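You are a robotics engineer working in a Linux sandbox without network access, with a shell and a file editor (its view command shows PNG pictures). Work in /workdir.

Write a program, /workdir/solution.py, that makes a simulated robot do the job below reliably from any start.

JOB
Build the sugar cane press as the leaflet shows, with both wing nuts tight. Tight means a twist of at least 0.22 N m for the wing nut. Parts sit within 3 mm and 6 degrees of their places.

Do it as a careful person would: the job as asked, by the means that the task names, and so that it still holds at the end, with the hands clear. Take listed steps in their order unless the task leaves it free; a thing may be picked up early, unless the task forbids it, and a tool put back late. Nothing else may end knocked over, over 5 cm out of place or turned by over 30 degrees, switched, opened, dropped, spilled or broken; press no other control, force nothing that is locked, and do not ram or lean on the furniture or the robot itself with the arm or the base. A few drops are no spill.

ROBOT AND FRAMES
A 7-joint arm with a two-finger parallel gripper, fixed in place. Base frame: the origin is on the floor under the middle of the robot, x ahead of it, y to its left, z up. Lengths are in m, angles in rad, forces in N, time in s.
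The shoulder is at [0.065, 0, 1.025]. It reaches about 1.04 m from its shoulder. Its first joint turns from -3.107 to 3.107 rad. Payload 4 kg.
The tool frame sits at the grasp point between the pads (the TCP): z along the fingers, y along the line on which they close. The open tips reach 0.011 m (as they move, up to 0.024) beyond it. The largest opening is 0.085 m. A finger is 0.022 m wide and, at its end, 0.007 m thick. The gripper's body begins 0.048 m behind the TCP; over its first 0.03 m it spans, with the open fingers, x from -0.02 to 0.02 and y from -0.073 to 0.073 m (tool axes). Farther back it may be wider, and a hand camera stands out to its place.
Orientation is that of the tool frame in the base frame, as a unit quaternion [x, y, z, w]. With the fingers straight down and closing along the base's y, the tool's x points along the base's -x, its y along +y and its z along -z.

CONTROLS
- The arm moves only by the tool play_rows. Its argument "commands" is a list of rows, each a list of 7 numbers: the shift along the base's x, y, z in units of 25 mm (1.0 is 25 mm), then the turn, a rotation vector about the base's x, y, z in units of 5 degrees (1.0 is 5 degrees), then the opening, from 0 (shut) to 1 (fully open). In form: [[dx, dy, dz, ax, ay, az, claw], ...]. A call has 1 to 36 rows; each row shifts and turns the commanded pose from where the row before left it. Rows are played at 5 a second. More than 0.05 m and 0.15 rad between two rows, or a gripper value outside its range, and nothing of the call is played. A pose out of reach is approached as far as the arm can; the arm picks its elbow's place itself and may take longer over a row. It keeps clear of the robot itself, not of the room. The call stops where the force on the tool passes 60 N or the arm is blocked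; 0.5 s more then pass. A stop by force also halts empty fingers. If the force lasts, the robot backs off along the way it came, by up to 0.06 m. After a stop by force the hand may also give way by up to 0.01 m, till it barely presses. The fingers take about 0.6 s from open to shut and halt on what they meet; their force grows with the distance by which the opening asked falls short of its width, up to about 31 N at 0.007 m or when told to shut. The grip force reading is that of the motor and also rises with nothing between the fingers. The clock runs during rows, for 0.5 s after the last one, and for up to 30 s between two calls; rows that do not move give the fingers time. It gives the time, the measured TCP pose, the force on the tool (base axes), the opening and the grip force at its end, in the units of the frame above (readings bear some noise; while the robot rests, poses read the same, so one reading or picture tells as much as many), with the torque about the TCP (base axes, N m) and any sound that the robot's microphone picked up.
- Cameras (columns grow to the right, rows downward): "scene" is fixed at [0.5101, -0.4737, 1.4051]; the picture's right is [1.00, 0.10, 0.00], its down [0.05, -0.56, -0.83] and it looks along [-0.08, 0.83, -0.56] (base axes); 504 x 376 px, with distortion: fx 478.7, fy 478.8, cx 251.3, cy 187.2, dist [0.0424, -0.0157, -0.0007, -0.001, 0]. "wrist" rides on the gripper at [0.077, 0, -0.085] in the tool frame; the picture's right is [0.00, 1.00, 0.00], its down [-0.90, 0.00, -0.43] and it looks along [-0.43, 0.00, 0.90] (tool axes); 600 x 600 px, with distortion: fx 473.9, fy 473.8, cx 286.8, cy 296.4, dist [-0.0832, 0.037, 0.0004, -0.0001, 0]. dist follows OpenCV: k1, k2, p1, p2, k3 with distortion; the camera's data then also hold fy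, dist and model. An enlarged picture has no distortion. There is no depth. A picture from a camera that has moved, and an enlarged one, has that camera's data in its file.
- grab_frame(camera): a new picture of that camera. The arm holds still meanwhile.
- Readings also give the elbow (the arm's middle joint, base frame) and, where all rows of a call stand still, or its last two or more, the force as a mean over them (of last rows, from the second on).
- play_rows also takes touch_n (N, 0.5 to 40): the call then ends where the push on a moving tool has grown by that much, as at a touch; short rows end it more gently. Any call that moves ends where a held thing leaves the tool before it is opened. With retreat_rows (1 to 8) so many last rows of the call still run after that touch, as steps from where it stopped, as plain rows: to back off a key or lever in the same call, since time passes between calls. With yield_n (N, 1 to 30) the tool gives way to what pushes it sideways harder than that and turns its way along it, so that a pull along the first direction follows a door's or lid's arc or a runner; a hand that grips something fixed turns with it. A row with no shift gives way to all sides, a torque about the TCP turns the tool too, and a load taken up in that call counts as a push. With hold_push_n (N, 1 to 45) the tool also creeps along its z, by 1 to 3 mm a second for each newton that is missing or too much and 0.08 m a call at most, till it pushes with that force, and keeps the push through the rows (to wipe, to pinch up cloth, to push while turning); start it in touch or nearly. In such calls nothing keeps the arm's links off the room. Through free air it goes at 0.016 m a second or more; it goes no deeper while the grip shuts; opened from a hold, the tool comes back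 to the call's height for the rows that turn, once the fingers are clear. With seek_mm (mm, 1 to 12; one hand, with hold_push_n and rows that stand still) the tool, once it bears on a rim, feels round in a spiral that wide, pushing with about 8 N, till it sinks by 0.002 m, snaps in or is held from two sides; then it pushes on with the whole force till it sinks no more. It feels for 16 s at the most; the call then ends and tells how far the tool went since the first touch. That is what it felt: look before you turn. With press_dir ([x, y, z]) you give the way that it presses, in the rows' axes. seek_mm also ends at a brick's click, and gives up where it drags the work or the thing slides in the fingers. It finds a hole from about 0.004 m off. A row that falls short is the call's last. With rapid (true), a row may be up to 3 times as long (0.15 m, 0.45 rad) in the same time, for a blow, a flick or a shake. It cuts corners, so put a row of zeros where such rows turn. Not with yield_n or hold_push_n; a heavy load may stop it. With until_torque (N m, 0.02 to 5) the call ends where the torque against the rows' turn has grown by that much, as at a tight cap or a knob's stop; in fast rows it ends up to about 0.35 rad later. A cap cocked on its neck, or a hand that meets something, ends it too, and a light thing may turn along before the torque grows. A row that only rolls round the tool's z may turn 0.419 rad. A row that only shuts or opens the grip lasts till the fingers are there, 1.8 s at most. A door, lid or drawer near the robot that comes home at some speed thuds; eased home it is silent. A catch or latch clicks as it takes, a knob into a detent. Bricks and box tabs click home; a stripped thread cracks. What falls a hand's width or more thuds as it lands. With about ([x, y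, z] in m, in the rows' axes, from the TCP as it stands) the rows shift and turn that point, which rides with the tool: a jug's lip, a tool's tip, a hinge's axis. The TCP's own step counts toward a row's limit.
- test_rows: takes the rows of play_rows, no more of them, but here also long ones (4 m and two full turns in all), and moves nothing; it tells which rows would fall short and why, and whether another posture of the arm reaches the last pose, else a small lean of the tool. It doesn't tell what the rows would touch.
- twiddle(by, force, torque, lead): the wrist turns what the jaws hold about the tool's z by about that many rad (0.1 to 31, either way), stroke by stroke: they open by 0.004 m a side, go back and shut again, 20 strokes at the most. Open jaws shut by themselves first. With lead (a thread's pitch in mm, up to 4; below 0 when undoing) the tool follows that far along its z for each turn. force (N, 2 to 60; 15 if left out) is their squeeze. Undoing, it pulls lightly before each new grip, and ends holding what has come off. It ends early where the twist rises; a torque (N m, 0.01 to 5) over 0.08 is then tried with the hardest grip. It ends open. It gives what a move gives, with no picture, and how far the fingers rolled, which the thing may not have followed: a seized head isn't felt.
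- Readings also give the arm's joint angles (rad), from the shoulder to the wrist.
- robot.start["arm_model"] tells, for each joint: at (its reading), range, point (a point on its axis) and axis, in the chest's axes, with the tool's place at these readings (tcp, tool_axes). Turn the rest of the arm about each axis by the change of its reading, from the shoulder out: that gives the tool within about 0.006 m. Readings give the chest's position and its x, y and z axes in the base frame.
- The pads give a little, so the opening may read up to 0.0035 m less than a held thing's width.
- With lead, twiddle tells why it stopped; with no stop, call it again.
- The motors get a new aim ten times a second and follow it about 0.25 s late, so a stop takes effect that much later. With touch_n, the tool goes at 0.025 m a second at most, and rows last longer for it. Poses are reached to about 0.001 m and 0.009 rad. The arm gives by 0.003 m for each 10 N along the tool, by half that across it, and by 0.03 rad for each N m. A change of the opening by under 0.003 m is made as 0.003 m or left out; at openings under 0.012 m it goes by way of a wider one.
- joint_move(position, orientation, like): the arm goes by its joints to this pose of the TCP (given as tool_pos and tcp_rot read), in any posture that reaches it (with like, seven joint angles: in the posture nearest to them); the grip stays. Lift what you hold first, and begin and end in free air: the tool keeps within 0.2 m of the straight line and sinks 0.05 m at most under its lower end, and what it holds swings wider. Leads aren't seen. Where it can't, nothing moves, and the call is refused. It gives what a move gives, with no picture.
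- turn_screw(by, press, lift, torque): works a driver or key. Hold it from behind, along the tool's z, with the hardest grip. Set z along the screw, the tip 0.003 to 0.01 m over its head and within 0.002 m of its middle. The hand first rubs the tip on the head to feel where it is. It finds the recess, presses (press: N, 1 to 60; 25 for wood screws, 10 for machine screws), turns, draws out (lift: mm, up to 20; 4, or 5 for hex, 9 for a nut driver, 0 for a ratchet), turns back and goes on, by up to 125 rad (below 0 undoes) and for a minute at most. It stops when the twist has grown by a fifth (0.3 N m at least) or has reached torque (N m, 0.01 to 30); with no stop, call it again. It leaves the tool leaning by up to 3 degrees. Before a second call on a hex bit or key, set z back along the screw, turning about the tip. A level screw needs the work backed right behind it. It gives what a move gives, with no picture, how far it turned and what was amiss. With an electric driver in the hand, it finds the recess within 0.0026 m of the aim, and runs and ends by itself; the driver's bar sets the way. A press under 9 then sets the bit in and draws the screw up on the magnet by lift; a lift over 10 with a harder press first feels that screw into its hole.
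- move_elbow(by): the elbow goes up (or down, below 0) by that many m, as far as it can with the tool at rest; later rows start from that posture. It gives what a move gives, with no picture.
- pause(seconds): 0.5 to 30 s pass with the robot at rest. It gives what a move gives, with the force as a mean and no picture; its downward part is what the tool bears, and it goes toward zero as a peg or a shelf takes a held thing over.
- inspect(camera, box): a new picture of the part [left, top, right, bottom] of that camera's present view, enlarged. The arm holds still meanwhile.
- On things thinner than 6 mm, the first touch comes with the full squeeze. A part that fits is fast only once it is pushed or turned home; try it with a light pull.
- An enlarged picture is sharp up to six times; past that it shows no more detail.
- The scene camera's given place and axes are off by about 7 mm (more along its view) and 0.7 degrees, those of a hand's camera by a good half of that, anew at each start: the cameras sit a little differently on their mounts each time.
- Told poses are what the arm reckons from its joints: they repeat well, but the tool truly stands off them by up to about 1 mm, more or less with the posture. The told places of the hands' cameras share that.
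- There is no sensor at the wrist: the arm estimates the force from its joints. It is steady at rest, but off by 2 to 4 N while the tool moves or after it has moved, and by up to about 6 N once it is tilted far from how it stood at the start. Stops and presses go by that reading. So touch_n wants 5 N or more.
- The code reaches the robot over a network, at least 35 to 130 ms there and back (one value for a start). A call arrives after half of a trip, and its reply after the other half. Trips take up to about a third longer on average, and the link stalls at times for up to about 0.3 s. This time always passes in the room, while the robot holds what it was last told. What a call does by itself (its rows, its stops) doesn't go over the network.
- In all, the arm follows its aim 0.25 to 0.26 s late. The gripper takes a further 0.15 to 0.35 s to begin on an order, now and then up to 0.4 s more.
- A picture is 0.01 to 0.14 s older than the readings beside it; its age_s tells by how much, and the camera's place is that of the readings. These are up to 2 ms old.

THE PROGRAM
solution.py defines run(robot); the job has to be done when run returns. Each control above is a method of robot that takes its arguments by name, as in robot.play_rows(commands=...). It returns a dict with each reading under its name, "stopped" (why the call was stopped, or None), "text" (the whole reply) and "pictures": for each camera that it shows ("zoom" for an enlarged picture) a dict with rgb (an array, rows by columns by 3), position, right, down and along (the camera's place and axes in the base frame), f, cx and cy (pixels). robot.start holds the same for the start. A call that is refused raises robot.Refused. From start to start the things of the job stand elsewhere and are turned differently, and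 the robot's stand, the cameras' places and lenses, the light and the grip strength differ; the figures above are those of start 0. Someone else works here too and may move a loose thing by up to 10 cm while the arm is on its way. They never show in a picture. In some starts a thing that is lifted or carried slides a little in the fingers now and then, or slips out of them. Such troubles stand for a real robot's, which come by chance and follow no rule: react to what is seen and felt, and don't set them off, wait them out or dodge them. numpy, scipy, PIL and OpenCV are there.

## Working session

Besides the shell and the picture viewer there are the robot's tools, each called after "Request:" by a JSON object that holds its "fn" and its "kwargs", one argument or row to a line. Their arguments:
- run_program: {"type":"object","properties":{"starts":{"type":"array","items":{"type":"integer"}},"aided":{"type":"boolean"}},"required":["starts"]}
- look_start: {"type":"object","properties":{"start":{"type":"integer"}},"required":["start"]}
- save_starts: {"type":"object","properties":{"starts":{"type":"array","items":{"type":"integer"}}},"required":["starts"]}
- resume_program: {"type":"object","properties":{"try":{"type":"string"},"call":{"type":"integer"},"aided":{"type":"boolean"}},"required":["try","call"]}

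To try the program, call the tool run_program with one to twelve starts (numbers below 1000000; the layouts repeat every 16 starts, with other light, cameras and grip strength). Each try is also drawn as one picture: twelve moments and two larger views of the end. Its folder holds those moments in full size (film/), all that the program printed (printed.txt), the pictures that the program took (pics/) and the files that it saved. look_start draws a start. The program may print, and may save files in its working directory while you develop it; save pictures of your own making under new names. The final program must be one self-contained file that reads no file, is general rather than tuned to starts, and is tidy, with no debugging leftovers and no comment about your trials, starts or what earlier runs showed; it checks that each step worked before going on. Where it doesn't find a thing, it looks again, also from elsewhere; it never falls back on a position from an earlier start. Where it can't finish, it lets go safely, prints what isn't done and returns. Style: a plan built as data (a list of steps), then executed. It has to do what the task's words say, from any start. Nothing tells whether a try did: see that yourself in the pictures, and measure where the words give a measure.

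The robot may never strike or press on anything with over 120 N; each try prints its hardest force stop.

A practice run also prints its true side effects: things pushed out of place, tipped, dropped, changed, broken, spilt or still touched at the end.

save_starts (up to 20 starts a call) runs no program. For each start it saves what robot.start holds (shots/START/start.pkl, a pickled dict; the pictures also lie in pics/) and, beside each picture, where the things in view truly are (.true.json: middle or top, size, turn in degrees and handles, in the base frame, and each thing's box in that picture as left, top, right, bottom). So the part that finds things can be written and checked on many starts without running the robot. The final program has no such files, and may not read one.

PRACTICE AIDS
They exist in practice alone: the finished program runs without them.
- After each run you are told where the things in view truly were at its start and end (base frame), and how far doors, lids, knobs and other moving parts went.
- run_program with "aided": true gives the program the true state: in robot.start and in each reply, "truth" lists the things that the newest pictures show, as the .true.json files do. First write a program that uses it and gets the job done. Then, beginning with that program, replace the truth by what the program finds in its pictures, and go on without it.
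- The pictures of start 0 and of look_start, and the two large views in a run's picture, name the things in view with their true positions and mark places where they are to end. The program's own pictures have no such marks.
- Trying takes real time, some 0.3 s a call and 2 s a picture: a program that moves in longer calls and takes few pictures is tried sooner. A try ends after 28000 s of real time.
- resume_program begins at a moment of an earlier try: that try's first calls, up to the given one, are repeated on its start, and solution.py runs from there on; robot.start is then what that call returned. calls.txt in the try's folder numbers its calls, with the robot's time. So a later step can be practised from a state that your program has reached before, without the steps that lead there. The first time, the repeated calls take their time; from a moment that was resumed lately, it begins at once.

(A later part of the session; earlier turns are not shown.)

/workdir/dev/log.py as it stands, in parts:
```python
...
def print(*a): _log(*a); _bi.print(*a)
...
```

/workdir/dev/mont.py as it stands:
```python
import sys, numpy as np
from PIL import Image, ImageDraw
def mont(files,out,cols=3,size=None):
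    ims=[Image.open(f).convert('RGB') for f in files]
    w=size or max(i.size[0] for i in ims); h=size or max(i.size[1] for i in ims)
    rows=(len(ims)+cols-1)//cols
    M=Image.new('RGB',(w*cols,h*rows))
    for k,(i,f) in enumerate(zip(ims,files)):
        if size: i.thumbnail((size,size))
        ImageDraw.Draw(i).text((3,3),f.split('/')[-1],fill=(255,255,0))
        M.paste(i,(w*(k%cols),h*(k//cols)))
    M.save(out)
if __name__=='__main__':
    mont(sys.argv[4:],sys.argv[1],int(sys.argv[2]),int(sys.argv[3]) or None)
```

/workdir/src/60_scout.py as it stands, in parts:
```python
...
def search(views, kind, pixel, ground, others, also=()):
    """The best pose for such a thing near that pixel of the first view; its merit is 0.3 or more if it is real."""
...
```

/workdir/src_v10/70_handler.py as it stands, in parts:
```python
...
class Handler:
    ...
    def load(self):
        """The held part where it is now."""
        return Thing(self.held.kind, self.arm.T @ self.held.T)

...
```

View /tmp/m.png

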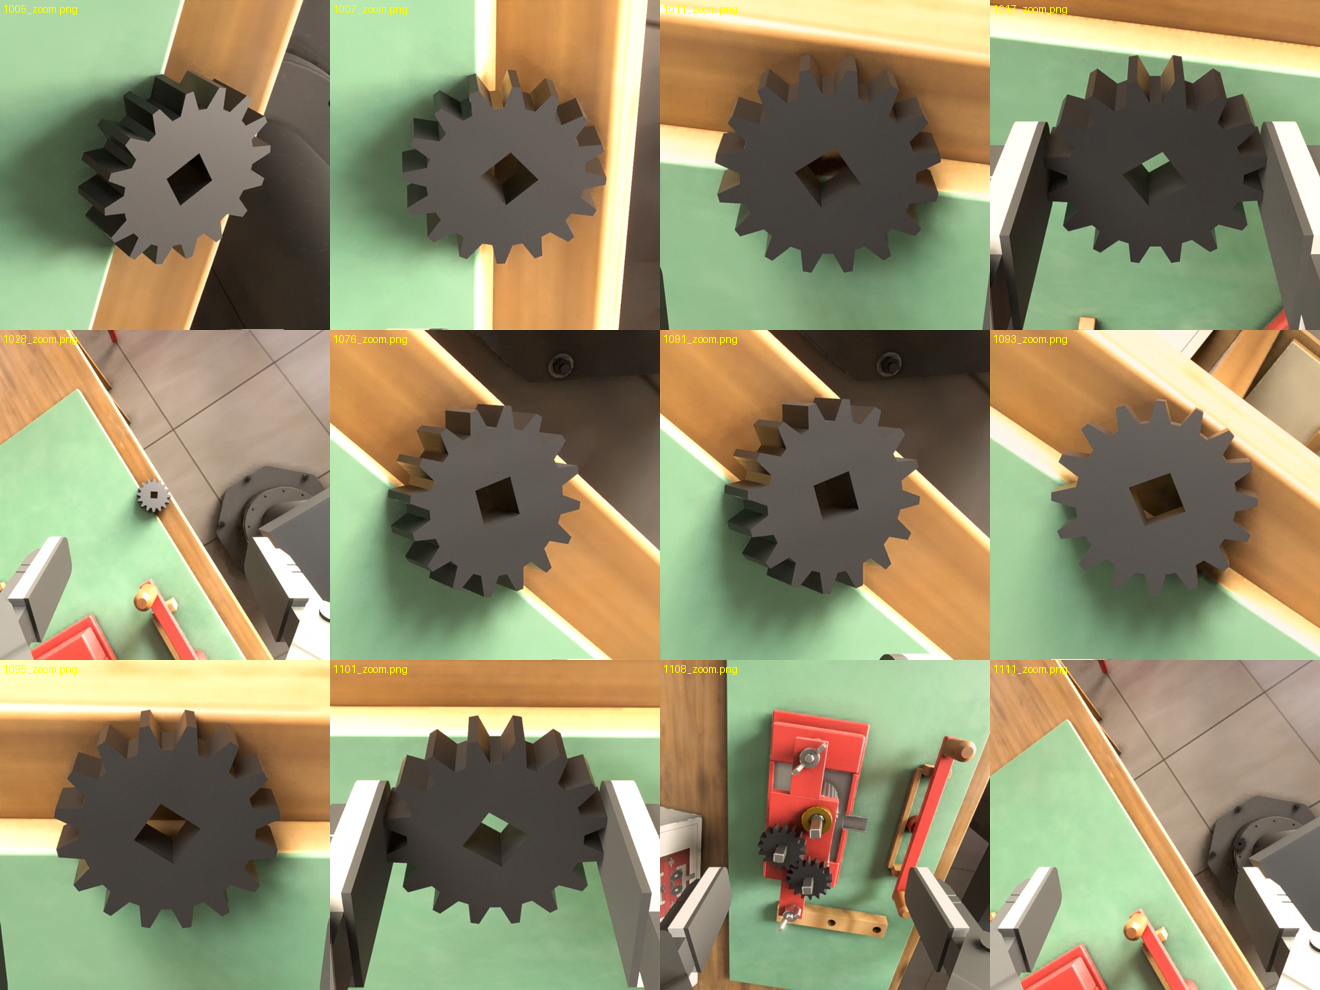

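```bash
cd /workdir; cat > dev/tp.py <<'E'
import sys,json,glob,numpy as np
run,a,b=sys.argv[1],int(sys.argv[2]),int(sys.argv[3]); last=None
for fn in sorted(glob.glob(f'runs/{run}/pics/*_zoom.json'),key=lambda f:int(f.split('/')[-1].split('_')[0])):
    n=int(fn.split('/')[-1].split('_')[0])
    if a<=n<=b:
        j=json.load(open(fn)); p=np.round(j['position'],3)
        if last is None or np.abs(p-last).max()>0.003: print(); print(n,p,np.round(j['along'],2),f"f{j['f']:.0f}",end='')
        else: print(f" {n}:{j['f']:.0f}",end='')
        last=p
E
python3 dev/tp.py 079_start122 560 800 | cut -c1-170
```

```text
560 [ 0.661 -0.16   0.975] [-0.42  0.   -0.91] f452 561:2062 562:762 563:2537
565 [ 0.661 -0.085  0.975] [-0.42 -0.   -0.91] f1912
567 [ 0.662 -0.235  0.975] [-0.42  0.   -0.91] f1918
569 [ 0.616 -0.14   0.919] [-0.28 -0.14 -0.95] f1565 575:1227
578 [ 0.403 -0.388  0.852] [ 0.28  0.8  -0.52] f1226
589 [ 0.489 -0.205  0.978] [-0.28 -0.29 -0.91] f452 590:1938 591:1866
593 [ 0.439 -0.149  0.975] [-0.28 -0.29 -0.91] f1854
595 [ 0.54  -0.263  0.98 ] [-0.29 -0.29 -0.91] f1848
597 [ 0.484 -0.185  0.892] [-0.27 -0.4  -0.88] f1455 605:1144
607 [ 0.559 -0.165  0.913] [ 0.02  0.05 -1.  ] f1140
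616 [ 0.551 -0.092  0.976] [ 0.   -0.4  -0.92] f452 617:2619
619 [ 0.477 -0.082  0.972] [ 0.   -0.4  -0.91] f1916
621 [ 0.625 -0.104  0.98 ] [-0.   -0.4  -0.92] f1908
624 [ 0.639 -0.227  0.896] [-0.51  0.19 -0.84] f1524
630 [ 0.638 -0.226  0.9  ] [-0.51  0.19 -0.84] f1239
632 [ 0.513 -0.394  0.847] [ 0.02  0.87 -0.49] f1238
644 [ 0.592 -0.274  0.979] [-0.41  0.   -0.91] f452 645:1948 646:1942 647:704
649 [ 0.57  -0.203  0.988] [-0.41  0.   -0.91] f1918
651 [ 0.614 -0.345  0.968] [-0.41  0.   -0.91] f1922
653 [ 0.518 -0.203  0.903] [-0.14 -0.41 -0.9 ] f1466 659:1156
662 [0.672 0.217 1.054] [-0.44 -0.02 -0.9 ] f1154 663:706
669 [0.674 0.219 1.037] [-0.44 -0.04 -0.9 ] f1578
671 [0.465 0.144 0.964] [-0.41 -0.   -0.91] f452 672:1562 673:1592
675 [0.465 0.219 0.964] [-0.41 -0.   -0.91] f1914
677 [0.464 0.068 0.964] [-0.41  0.   -0.91] f1911
680 [0.438 0.144 0.892] [-0.43  0.02 -0.9 ] f1482 686:1177
692 [ 0.665 -0.042  1.1  ] [-0.3   0.29 -0.91] f452 693:2208
696 [0.316 0.149 1.104] [ 0.17  0.09 -0.98] f452 697:2710 698:2617
701 [0.488 0.481 1.212] [ 0.19  0.   -0.98] f452
703 [0.486 0.123 1.211] [ 0.2  -0.   -0.98] f452
705 [ 0.488 -0.239  1.212] [ 0.19 -0.   -0.98] f452
707 [0.538 0.03  1.17 ] [ 0.09 -0.44 -0.89] f452 708:2623 709:2665
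712 [ 0.518 -0.116  1.168] [ 0.13  0.45 -0.89] f452 713:2730
716 [0.536 0.248 1.185] [ 0.09  0.37 -0.93] f452
720 [0.269 0.692 1.155] [ 0.28 -0.21 -0.94] f452
722 [0.288 0.562 1.153] [ 0.21 -0.47 -0.86] f452 723:2621 724:2621 725:1974 726:2623 727:2623 728:1938
730 [0.29  0.291 1.154] [ 0.21 -0.47 -0.86] f452 731:2630 732:1846 733:2647 734:1729 735:2621 736:1943 737:2641 738:1893 739:2647 740:1760 741:2628 742:1997 743:2649 744:
751 [0.288 0.023 1.154] [ 0.22 -0.47 -0.86] f452 752:2669 753:1676 754:2682 755:1667 756:2634 757:1769 758:2833 759:2638 760:2703 761:2623 762:2660
769 [ 0.29  -0.579  1.154] [ 0.22  0.47 -0.85] f452
771 [ 0.289 -0.32   1.153] [ 0.22  0.47 -0.85] f452 772:2761 773:2689 774:997 775:2819 776:2691
779 [ 0.289 -0.051  1.154] [ 0.21  0.47 -0.86] f452 780:2775
783 [0.291 0.221 1.154] [ 0.2   0.47 -0.86] f452 784:2656 785:1723 786:2628 787:1784 788:2678 789:1679 790:2638 791:2638 792:1751 793:2665 794:2621 795:2669
798 [0.526 0.632 1.19 ] [ 0.35 -0.07 -0.94] f452 799:2694
```

```bash
cd /workdir/runs/079_start122/pics; python3 ../../../dev/mont.py /tmp/m.png 3 400 671_zoom.png 675_zoom.png 677_zoom.png 680_zoom.png 686_zoom.png 696_zoom.png; sed -n 668,692p ../calls.txt
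```

```text
668 849.5 s inspect
669 851.4 s play_rows
670 851.5 s inspect
671 851.7 s inspect
672 852.2 s inspect
673 852.5 s inspect
674 852.9 s inspect
675 853.3 s inspect
676 853.6 s inspect
677 857.2 s play_rows
678 857.3 s inspect
679 857.6 s inspect
680 857.9 s inspect
681 858.3 s inspect
682 858.6 s inspect
683 858.9 s inspect
684 859.2 s inspect
685 859.5 s inspect
686 859.8 s inspect
687 860.1 s inspect
688 860.4 s inspect
689 860.7 s inspect
690 861.0 s inspect
691 861.4 s inspect
692 861.8 s inspect
```

View /tmp/m.png

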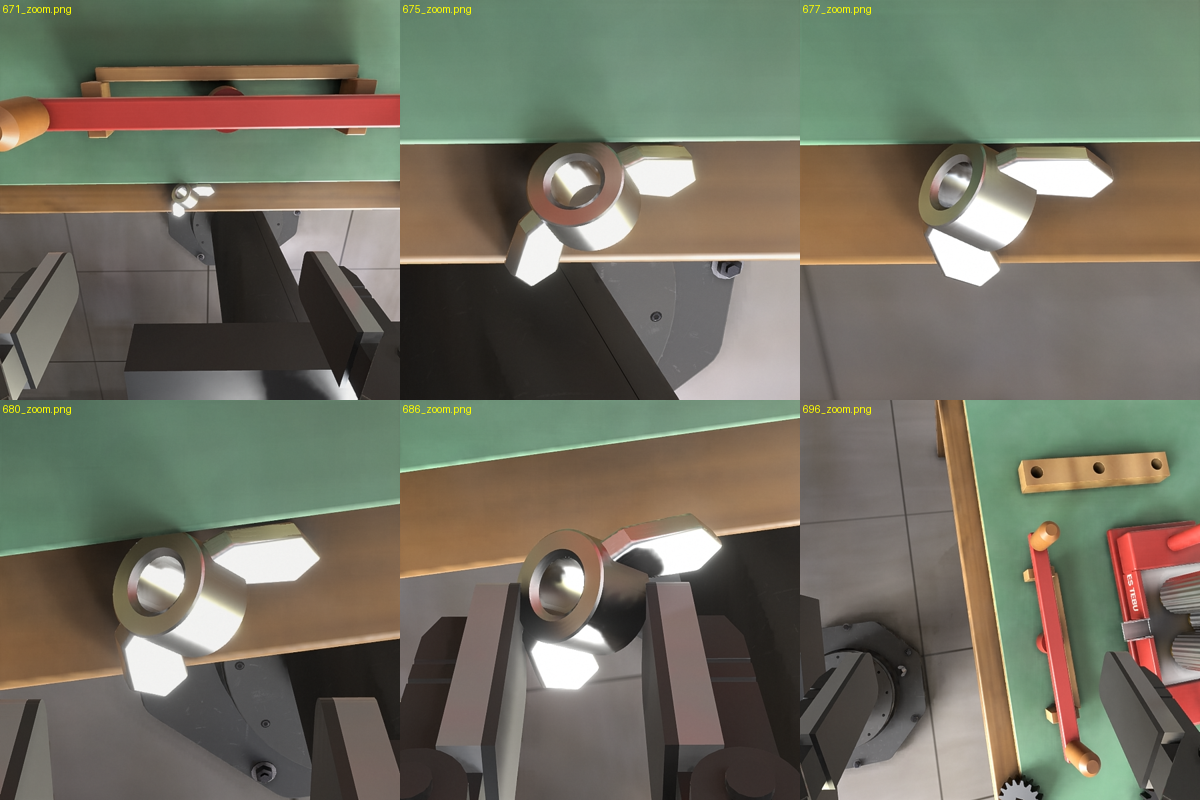

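```bash
cd /workdir; cat > dev/d1.py <<'E'
import re,glob
rows=[]
for f in sorted(glob.glob('runs/07[0178]_*/log.txt')):
    L=open(f).read().splitlines()
    for i,l in enumerate(L):
        if 'LOST' in l:
            j=max(k for k in range(i) if ' plan ' in L[k]); s=max(k for k in range(j) if ' study ' in L[k])
            m=re.search(r'study (\w+) .*tilt (\d+) \[\s*(\S+)\s+(\S+)\s+(\S+)\s*\]',L[s]); kind=m[1]
            seq=[]
            for x in L[j+1:i]:
                w=x.split(']',1)[1].split()
                if w and w[0] in('load','track_base','sight_built'): seq.append(w[0][0])
                elif w and w[0].startswith('guarded'): seq.append(w[0][-1])
                elif w and w[0]=='call':
                    r=re.search(r'row (\d+): the held',x); seq.append(f'<row{r[1]}>' if r else '')
            nxt=''
            for x in L[i:i+25]:
                r=re.search(r'\+'+kind+r'(\[.*?\])t(\d+)',x)
                if r: nxt=r[1]+' t'+r[2]; break
            print(f.split('/')[1][-7:],f'{kind:6s} from',m[3],m[4],m[5],'t'+m[2],''.join(seq),'->',nxt)
E
python3 dev/d1.py
```

```text
start54 bush   from -273.2 -153.4 0.1 t0 8<row2> -> [-274, -153, 10] t1
start54 bush   from -278.9 105.7 0. t0 8l<row6> -> [-276, 104, 10] t1
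start54 roller from -421.2 121.9 0. t0 8<row2> -> [-424, 124, 63] t9
start54 bush   from -386.1 41.3 0.1 t1 8l<row5> -> [-369, 32, 13] t68
start54 nut    from 22.6 150.5 8.4 t90 8<row3> -> [14, 145, 11] t96
start54 nut    from 387.7 -102.9 0.1 t1 8l<row10> -> [206, -124, 8] t122
start54 gear   from 220.6 -176.7 -2.1 t24 8l<row10> -> [166, 11, 6] t0
start55 roller from -255.7 -87.6 0. t0 8l<row7> -> [-168, -98, 21] t91
start58 bush   from -289.6 -70.5 0. t0 8l<row9> -> [-238, -98, 10] t180
start58 nut    from 292.5 14.4 8.4 t90 8<row3> -> [265, 5, 8] t122
start58 nut    from 239.8 -98.9 8.4 t90 86ll -> [294, -81, 11] t0
start58 gear   from 186.9 -89.1 0. t0 8l<row8> -> 
start66 gear   from 274.2 -153.3 0. t0 8<row3> -> [274, -153, 10] t10
start67 bush   from -335.8 -49.2 0.1 t1 8<row3> -> [-336, -50, 10] t1
start67 bush   from -412.4 30. 0.1 t0 8<row2> -> [-413, 31, 10] t1
start67 bar    from -1.3 -115.6 0.9 t0 8<row3> -> [-2, -115, 36] t0
start71 bush   from -404.4 52.9 0.2 t1 8l<row11> -> [-255, 25, 10] t180
start72 bush   from -475.2 -106.5 7.8 t179 8<row2> -> [-476, -106, -1] t176
start72 nut    from 202. -145.6 8.4 t89 8l<row7> -> [152, -157, 8] t119
start72 nut    from 398.2 15.1 0.1 t0 8l<row10> -> [226, -45, 11] t1
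start72 gear   from 278. -135.9 0.1 t0 8l<row4> -> [282, -138, 11] t11
start75 bar    from 0.4 -116. 1.5 t0 8<row3> -> [3, -114, 37] t0
start77 bush   from -149.7 -163.2 0.1 t1 8 -> [-158, -102, 10] t1
start78 bush   from -480.4 -23.3 7.8 t179 8 -> [-478, -25, -1] t177
start81 bush   from -270.7 59.9 0.2 t1 8l<row5> -> [-260, 46, 10] t1
start82 nut    from 178.2 -61.2 8.6 t91 8l<row7> -> [181, -81, 8] t123
start82 gear   from 187.3 -105.9 0.1 t0 8l<row7> -> [190, -105, 10] t11
start88 bush   from -474.7 -107.6 7.8 t179 8l<row12> -> [-418, -94, 13] t67
start89 bush   from -354.3 59.4 0.1 t1 8<row3> -> [-356, 59, 10] t1
start89 bush   from -355.8 58. 0.1 t0 8<row2> -> [-356, 59, 10] t1
start89 nut    from 392.1 -133.7 0. t0 8l<row12> -> [155, 16, 8] t90
start85 roller from -343.7 -123.1 0. t0 8<row2> -> 
start85 roller from -270. -52.8 0. t0 8 -> [-272, -51, 64] t9
start87 bush   from -277.2 140.7 0.1 t1 8 -> [-320, 65, 10] t1
start87 bush   from -318.6 65.3 0.3 t2 8l<row5> -> [-323, 49, 13] t67
start87 bar    from -0.7 -115.6 1.2 t0 8<row3> -> [-1, -114, 36] t0
start90 gear   from 199.1 -12.3 0. t0 8l<row12> -> [183, 295, -6] t1
start90 gear   from 188.1 -87.9 0.1 t0 8<row2> -> [188, -87, 10] t11
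start91 gear   from 439. -13.5 -3.2 t21 8l<row4> -> [-43, -86, 11] t13
start93 gear   from 253.8 -95.6 0.1 t0 8<row3> -> [255, -96, 10] t10
start94 bush   from -103.4 143.9 3.1 t0 8 -> [-102, 142, 10] t1
start94 bush   from -276.1 107.9 3.8 t1 8 -> [-274, 108, 11] t7
start94 bush   from -277.8 -155.5 0.3 t2 8 -> [-345, 63, 10] t1
start94 bush   from -351.5 64.2 0.1 t1 8 -> [-351, 62, 10] t1
start94 bush   from -334.6 -112.7 0.1 t1 8 -> [-333, -113, 10] t1
start94 bush   from -102.6 144.3 0.1 t1 8 -> [-102, 142, 10] t1
start94 bush   from -278.5 -146.7 0.2 t1 8 -> [-344, 63, 10] t1
start94 bush   from -333.2 -110.5 0.2 t1 8 -> 
start96 roller from -424.2 -2.2 0. t0 8l<row4> -> [-412, -19, 64] t0
start96 roller from -410.7 -18. 0. t0 8 -> [-411, -19, 64] t0
start96 nut    from 393.3 -132.9 0.2 t1 8l<row1> -> [410, -153, 8] t123
start96 nut    from 279.6 -14.7 8.4 t89 8l<row3> -> [290, -17, 8] t90
start96 nut    from 280.1 -13.3 8.4 t89 8l<row5> -> [347, -40, 8] t90
tart101 roller from -344.7 -124.2 0. t0 8<row3> -> [-345, -122, 64] t9
tart101 nut    from 366.8 -101.3 8.4 t90 8l<row3> -> [370, -102, 8] t123
tart101 gear   from 172.4 -70.1 0.1 t0 8l<row5> -> [205, -117, 9] t6
tart102 bush   from -278.7 165.1 0.1 t0 8 -> [-274, 107, 10] t0
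tart104 bush   from -405.1 -51.8 0.1 t1 8l<row10> -> [-310, -16, 10] t1
tart104 gear   from 374.7 -74.4 0.1 t0 8l<row6> -> [190, 12, 10] t11
tart105 plate  from 269.8 114.8 7.2 t0 8l<row8> -> [260, 110, 14] t0
tart106 bush   from -332.7 77.1 0.1 t1 8l<row5> -> [-282, -42, 10] t1
tart106 bush   from -425.1 -45.4 0.2 t1 8l<row11> -> [-240, -28, 10] t1
tart106 bush   from -437.8 112.3 -2.5 t68 8<row2> -> [-444, 130, 1] t67
tart106 gear   from 162.8 -172.5 -1.1 t27 8l<row10> -> [188, -162, 7] t5
tart106 gear   from 436.2 13.2 -2.4 t23 8l<row4> -> [440, 13, 3] t22
start94 bush   from -280.9 -159.4 0.1 t1 8l<row12> -> [-128, -64, 10] t180
start94 nut    from 379.8 40.4 8.7 t91 8l<row10> -> [347, -115, 8] t90
start94 gear   from 216.8 23.6 0. t0 8<row3> -> [217, 25, 11] t11
```

```bash
cd /workdir; wc -l src/*; cat src/70_handler.py
```

```text
    14 src/00_head.py
   252 src/10_geometry.py
    89 src/20_shapes.py
   206 src/30_vision.py
   160 src/40_arm.py
   100 src/50_bench.py
   286 src/55_grips.py
   497 src/60_scout.py
   218 src/70_handler.py
   309 src/80_builder.py
  2131 total
# ---------------------------------------------------------------- taking and putting down
class Handler:
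    """Takes loose parts, carries them and puts them down."""

    def __init__(self, arm, scout):
        self.arm, self.scout = arm, scout
        self.held, self.width, self.doubts = None, 0.0, []

    @property
    def bench(self):
        return self.scout.bench

    @property
    def load(self):
        """The held part where it is now."""
        return Thing(self.held.kind, self.arm.T @ self.held.T)

    @property
    def grip(self):
        return Grip(inv(self.held.T), self.width)

    def check_hold(self):
        if self.held and abs(self.arm.gap - self.width + 1 * MM) > 4 * MM:
            kind, self.held = self.held.kind, None
            raise Trouble(f"the {kind} is not in the fingers")

    def move(self, *poses, **options):
        stopped = self.arm.follow(*poses, **options)
        self.check_hold()
        if stopped and "touch_n" not in options:
            raise Trouble("the hand was stopped on its way")

    def travel(self, T):
        try:
            arrived = self.scout.go(T, self.held.points[::3]) if self.held else self.scout.go(T)
        finally:
            self.check_hold()
        if not arrived:
            raise Trouble("the arm does not reach where it has to go")

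    def tool_at(self, S, rise):
        """The tool's pose that holds the part that far above pose S."""
        S = shifted(S, UP * rise)
        return self.arm.leaning(S @ self.grip.T, S[:3, 3], 0.0)

    def picture(self, thing):
        return self.arm.look(thing.middle, 1.25 * thing.shape.radius + 0.005)

    def sight_load(self):
        """Sees how the part sits in the fingers: as before, slid down or swung about the pads. Tells whether it has moved."""
        view = self.picture(self.load)
        T, load = self.arm.T, self.load
        pads = apply(T, UP * (fingertip(self.width) - 7 * MM))
        options = [fit(self.load, [view], (2, 1.2, 0.8), sure=HELD)]
        pivot, step = (load.T[:3, 2], 5 * DEG) if load.kind == "bar" else (T[:3, 1], 12 * DEG)
        for angle in np.arange(-6, 7) * step if norm(load.middle - pads) > 0.02 else (0,):
            swung = Thing(load.kind, turned(load.T, rot(pivot * angle), pads))
            slips = [turn * np.r_[np.cross(axis, swung.middle - pads), axis] for turn, axis in zip((0.03, 0.15, 0.03), T[:3, :3].T)]
            slips.append(np.r_[way_out(T), 0, 0, 0] * 3 * MM * (load.kind != "bar"))
            options.append(fit(swung, [view], (6, 3, 1.5, 0.8), sure=HELD, slips=slips))
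        seen = max(options, key=lambda thing: likeness(view, thing) * (1.4 if thing is options[0] else 1))
        self.held.T = inv(T) @ seen.T
        return norm(seen.points - load.points, axis=1).max() > 8 * MM

    def lift_clear(self):
        """Lifts the held part off whatever of the press reaches into it."""
        load, press = self.load, np.concatenate([t.points for t in self.bench.built])
        flat = apply(inv(load.T), press)[:, :2]
        within = ((flat > load.shape.low[:2]) & (flat < load.shape.high[:2])).all(1)
        rise = press[within, 2].max(initial=0) + 0.008 - load.points[:, 2].min()
        if rise > 0 and tilt_of(load.T) < 20 * DEG:
            self.move(self.tool_at(load.T, rise), step=0.006)

    def reach_round(self, part, grip):
        """Brings the open fingers round a part, with a last look at it on the way; returns the pose aimed at."""
        arm, bench = self.arm, self.bench
        arm.asked_gap = grip.opening
        T = part.T @ grip.T
        out = way_out(T)
        self.travel(arm.within_reach(shifted(T, out * 0.035)))
        view = self.picture(part)
        seen = fit(Thing(part.kind, part.T), [view], (4, 2, 1.2), bench.around(part), STEADY)
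        ray, weights = unit(seen.middle - view.eye), np.array([1, 1, 36])
        seen.T = shifted(seen.T, -ray * ((seen.middle - part.middle) * weights @ ray) / (ray * weights @ ray))
        if seen.score < 0.5 * part.score or norm(seen.middle - part.middle) > 4 * MM:
            raise Trouble(f"the {part.kind} is not where it was seen")
        pads = apply(T, UP * fingertip(grip.width))
        shift = apply(seen.T @ inv(part.T), pads) - pads
        T, part.T = shifted(T, shift), shifted(part.T, shift)
        self.move(arm.within_reach(shifted(T, out * 0.014)), step=0.012)
        self.move(T, step=0.003, touch_n=8)
        if (arm.T - T)[:3, 3] @ out > 3 * MM:
            raise Trouble(f"the fingers met something beside the {part.kind}")
        return T

    def pick(self, part, grip):
        arm, bench, T = self.arm, self.bench, self.reach_round(part, grip)
        out = way_out(T)
        bench.loose.remove(part)
        if bench.hand_room(shifted(T, -out * 0.8 * MM), grip.width) < 0:
            growth = (fingertip(grip.width) - fingertip(grip.opening)) * -T[2, 2]
            self.move(shifted(T, -out * (growth + 3 * MM)), step=0.001, touch_n=6)
            self.move(shifted(arm.T, out * (growth + 0.3 * MM)))
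        arm.grip(0)
        centred = shifted(part.T, T[:3, 1] * (T[:3, 1] @ (arm.T - T)[:3, 3]))
        self.held, self.width = Thing(part.kind, inv(arm.T) @ centred), grip.width
        self.check_hold()
        self.move(arm.within_reach(shifted(arm.T, out * 0.012)), step=0.006)
        self.move(arm.within_reach(shifted(arm.T, out * 0.024)), step=0.012)
        lever = norm((part.middle - apply(T, UP * fingertip(grip.width)))[:2])
        if lever > 0.025:
            self.move(*column(arm, arm.T, arm.T[2, 3] + 1.6 * lever), step=0.01)
        self.sight_load()
        self.lift_clear()

    def draw_off(self):
        arm = self.arm
        self.move(arm.within_reach(shifted(arm.T, way_out(arm.T) * 0.012)), step=0.006)
        self.move(arm.within_reach(shifted(arm.T, way_out(arm.T) * 0.035)), step=0.018)

    def release(self):
        """Lets go; with the hand on its side, the lower finger is slowly drawn out from under the part."""
        arm, self.held = self.arm, None
        aside = way_from_under(arm.T)
        if aside.any():
            self.move(shifted(arm.T, -UP * MM))
        arm.grip(self.width + 2 * PLAYS[-1])
        if aside.any():
            self.move(shifted(arm.T, aside + UP * 2.5 * MM), step=0.002)
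        self.draw_off()

    def put_down(self, *ups):
        """Puts the held part on a free place of the board, with the first of these sides up for which there is one."""
        arm, bench, kind = self.arm, self.bench, self.held.kind
        for _ in range(3):
            spots = free_spots(arm, bench, self.load.middle)
            P = next((P for up in ups if (P := resting(arm, bench, kind, self.grip, up, spots)) is not None), None)
            if P is None:
                raise Trouble(f"there is no place to put the {kind} down")
            self.travel(arm.within_reach(shifted(P @ self.grip.T, UP * 0.025)))
            if not self.sight_load():
                break
        self.move(self.tool_at(P, 8 * MM), step=0.01)
        self.move(self.tool_at(P, -3 * MM), step=0.0015, touch_n=6)
        self.release()
        part = Thing(kind, pose([*P[:2, 3], bench.top], rz(yaw_of(P))) if tilt_of(P) < 45 * DEG else P)
        bench.loose.append(part)
        return part

    def set_aside(self):
        """Puts the held part down upright, or else in any way in which it can rest."""
        self.lift_clear()
        self.sight_load()
        self.put_down(*(up for _, up in sorted(rests(self.held.kind, self.grip.T), key=lambda rest: rest[0])),
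                      -self.grip.T[:3, 2])

    def failures_at(self, part):
        return sum(norm(part.middle - place) < 0.02 for place in self.doubts)

    def choose(self, kind):
        """The loose part of this kind that lies on the press, or else the one that looks the easiest to take."""
        def bother(part):
            on_press = part.points[:, 2].min() > self.bench.top + 6 * MM and self.scout.base.distance(part.points).min() < 0.1
            return (2 * self.failures_at(part) + tilt_of(part.T) + norm(part.middle - self.scout.base.middle)
                    + 2 * (part.merit < CERTAIN) - 4 * on_press)
        return min((t for t in self.bench.loose if t.kind == kind), key=bother, default=None)

    def make_room(self, part):
        """Moves a loose part that lies close to this one elsewhere; tells whether there was one that could be moved."""
        gaps = {other: other.distance(part.points).min() for other in self.bench.loose if other is not part}
        for other in sorted(gaps, key=gaps.get):
            if gaps[other] < 0.04 and other in self.bench.loose:
                other = self.scout.study(other)
                self.bench.awkward.append(other.middle)
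                if plan := plan_taking(self.arm, self.bench, other, None):
                    self.pick(other, plan[0])
                    self.put_down(plan[1])
                    return True
        return False

    def drag(self, part):
        """Draws a part that is hemmed in a little way toward more room; tells whether there was a way to."""
        arm, plan = self.arm, plan_dragging(self.arm, self.bench, part)
        if plan:
            grip, shift = plan
            self.bench.awkward.append(part.middle)
            start = self.reach_round(part, grip)
            arm.grip(0)
            self.move(shifted(start, shift + UP * MM), step=0.005, touch_n=12)
            part.T, self.width = shifted(part.T, (arm.T - start)[:3, 3]), grip.width
            self.release()
        return bool(plan)

    def fetch(self, kind, seat):
        """Ends holding a part of this kind in a grip that suits the seat, having regripped it as often as need be."""
        part = self.choose(kind)
        if part is None:
            raise Trouble(f"no {kind} is in sight")
        for _ in range(6):
            self.arm.asked_gap = OPEN
            self.doubts.append(part.middle)
            stood, part = tilt_of(part.T) < 10 * DEG, self.scout.study(part)
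            plan = plan_taking(self.arm, self.bench, part, seat)
            if plan is None:
                if self.failures_at(part) > 1 and (self.make_room(part) or self.drag(part)):
                    continue
                raise Trouble(f"there is no way to take the {kind}")
            grip, up = plan
            self.pick(part, grip)
            self.doubts.pop()
            if up is None:
                return
            if stood:
                self.bench.awkward.append(part.middle)
            part = self.put_down(up)
        raise Trouble(f"the {kind} won't stand upright")
```

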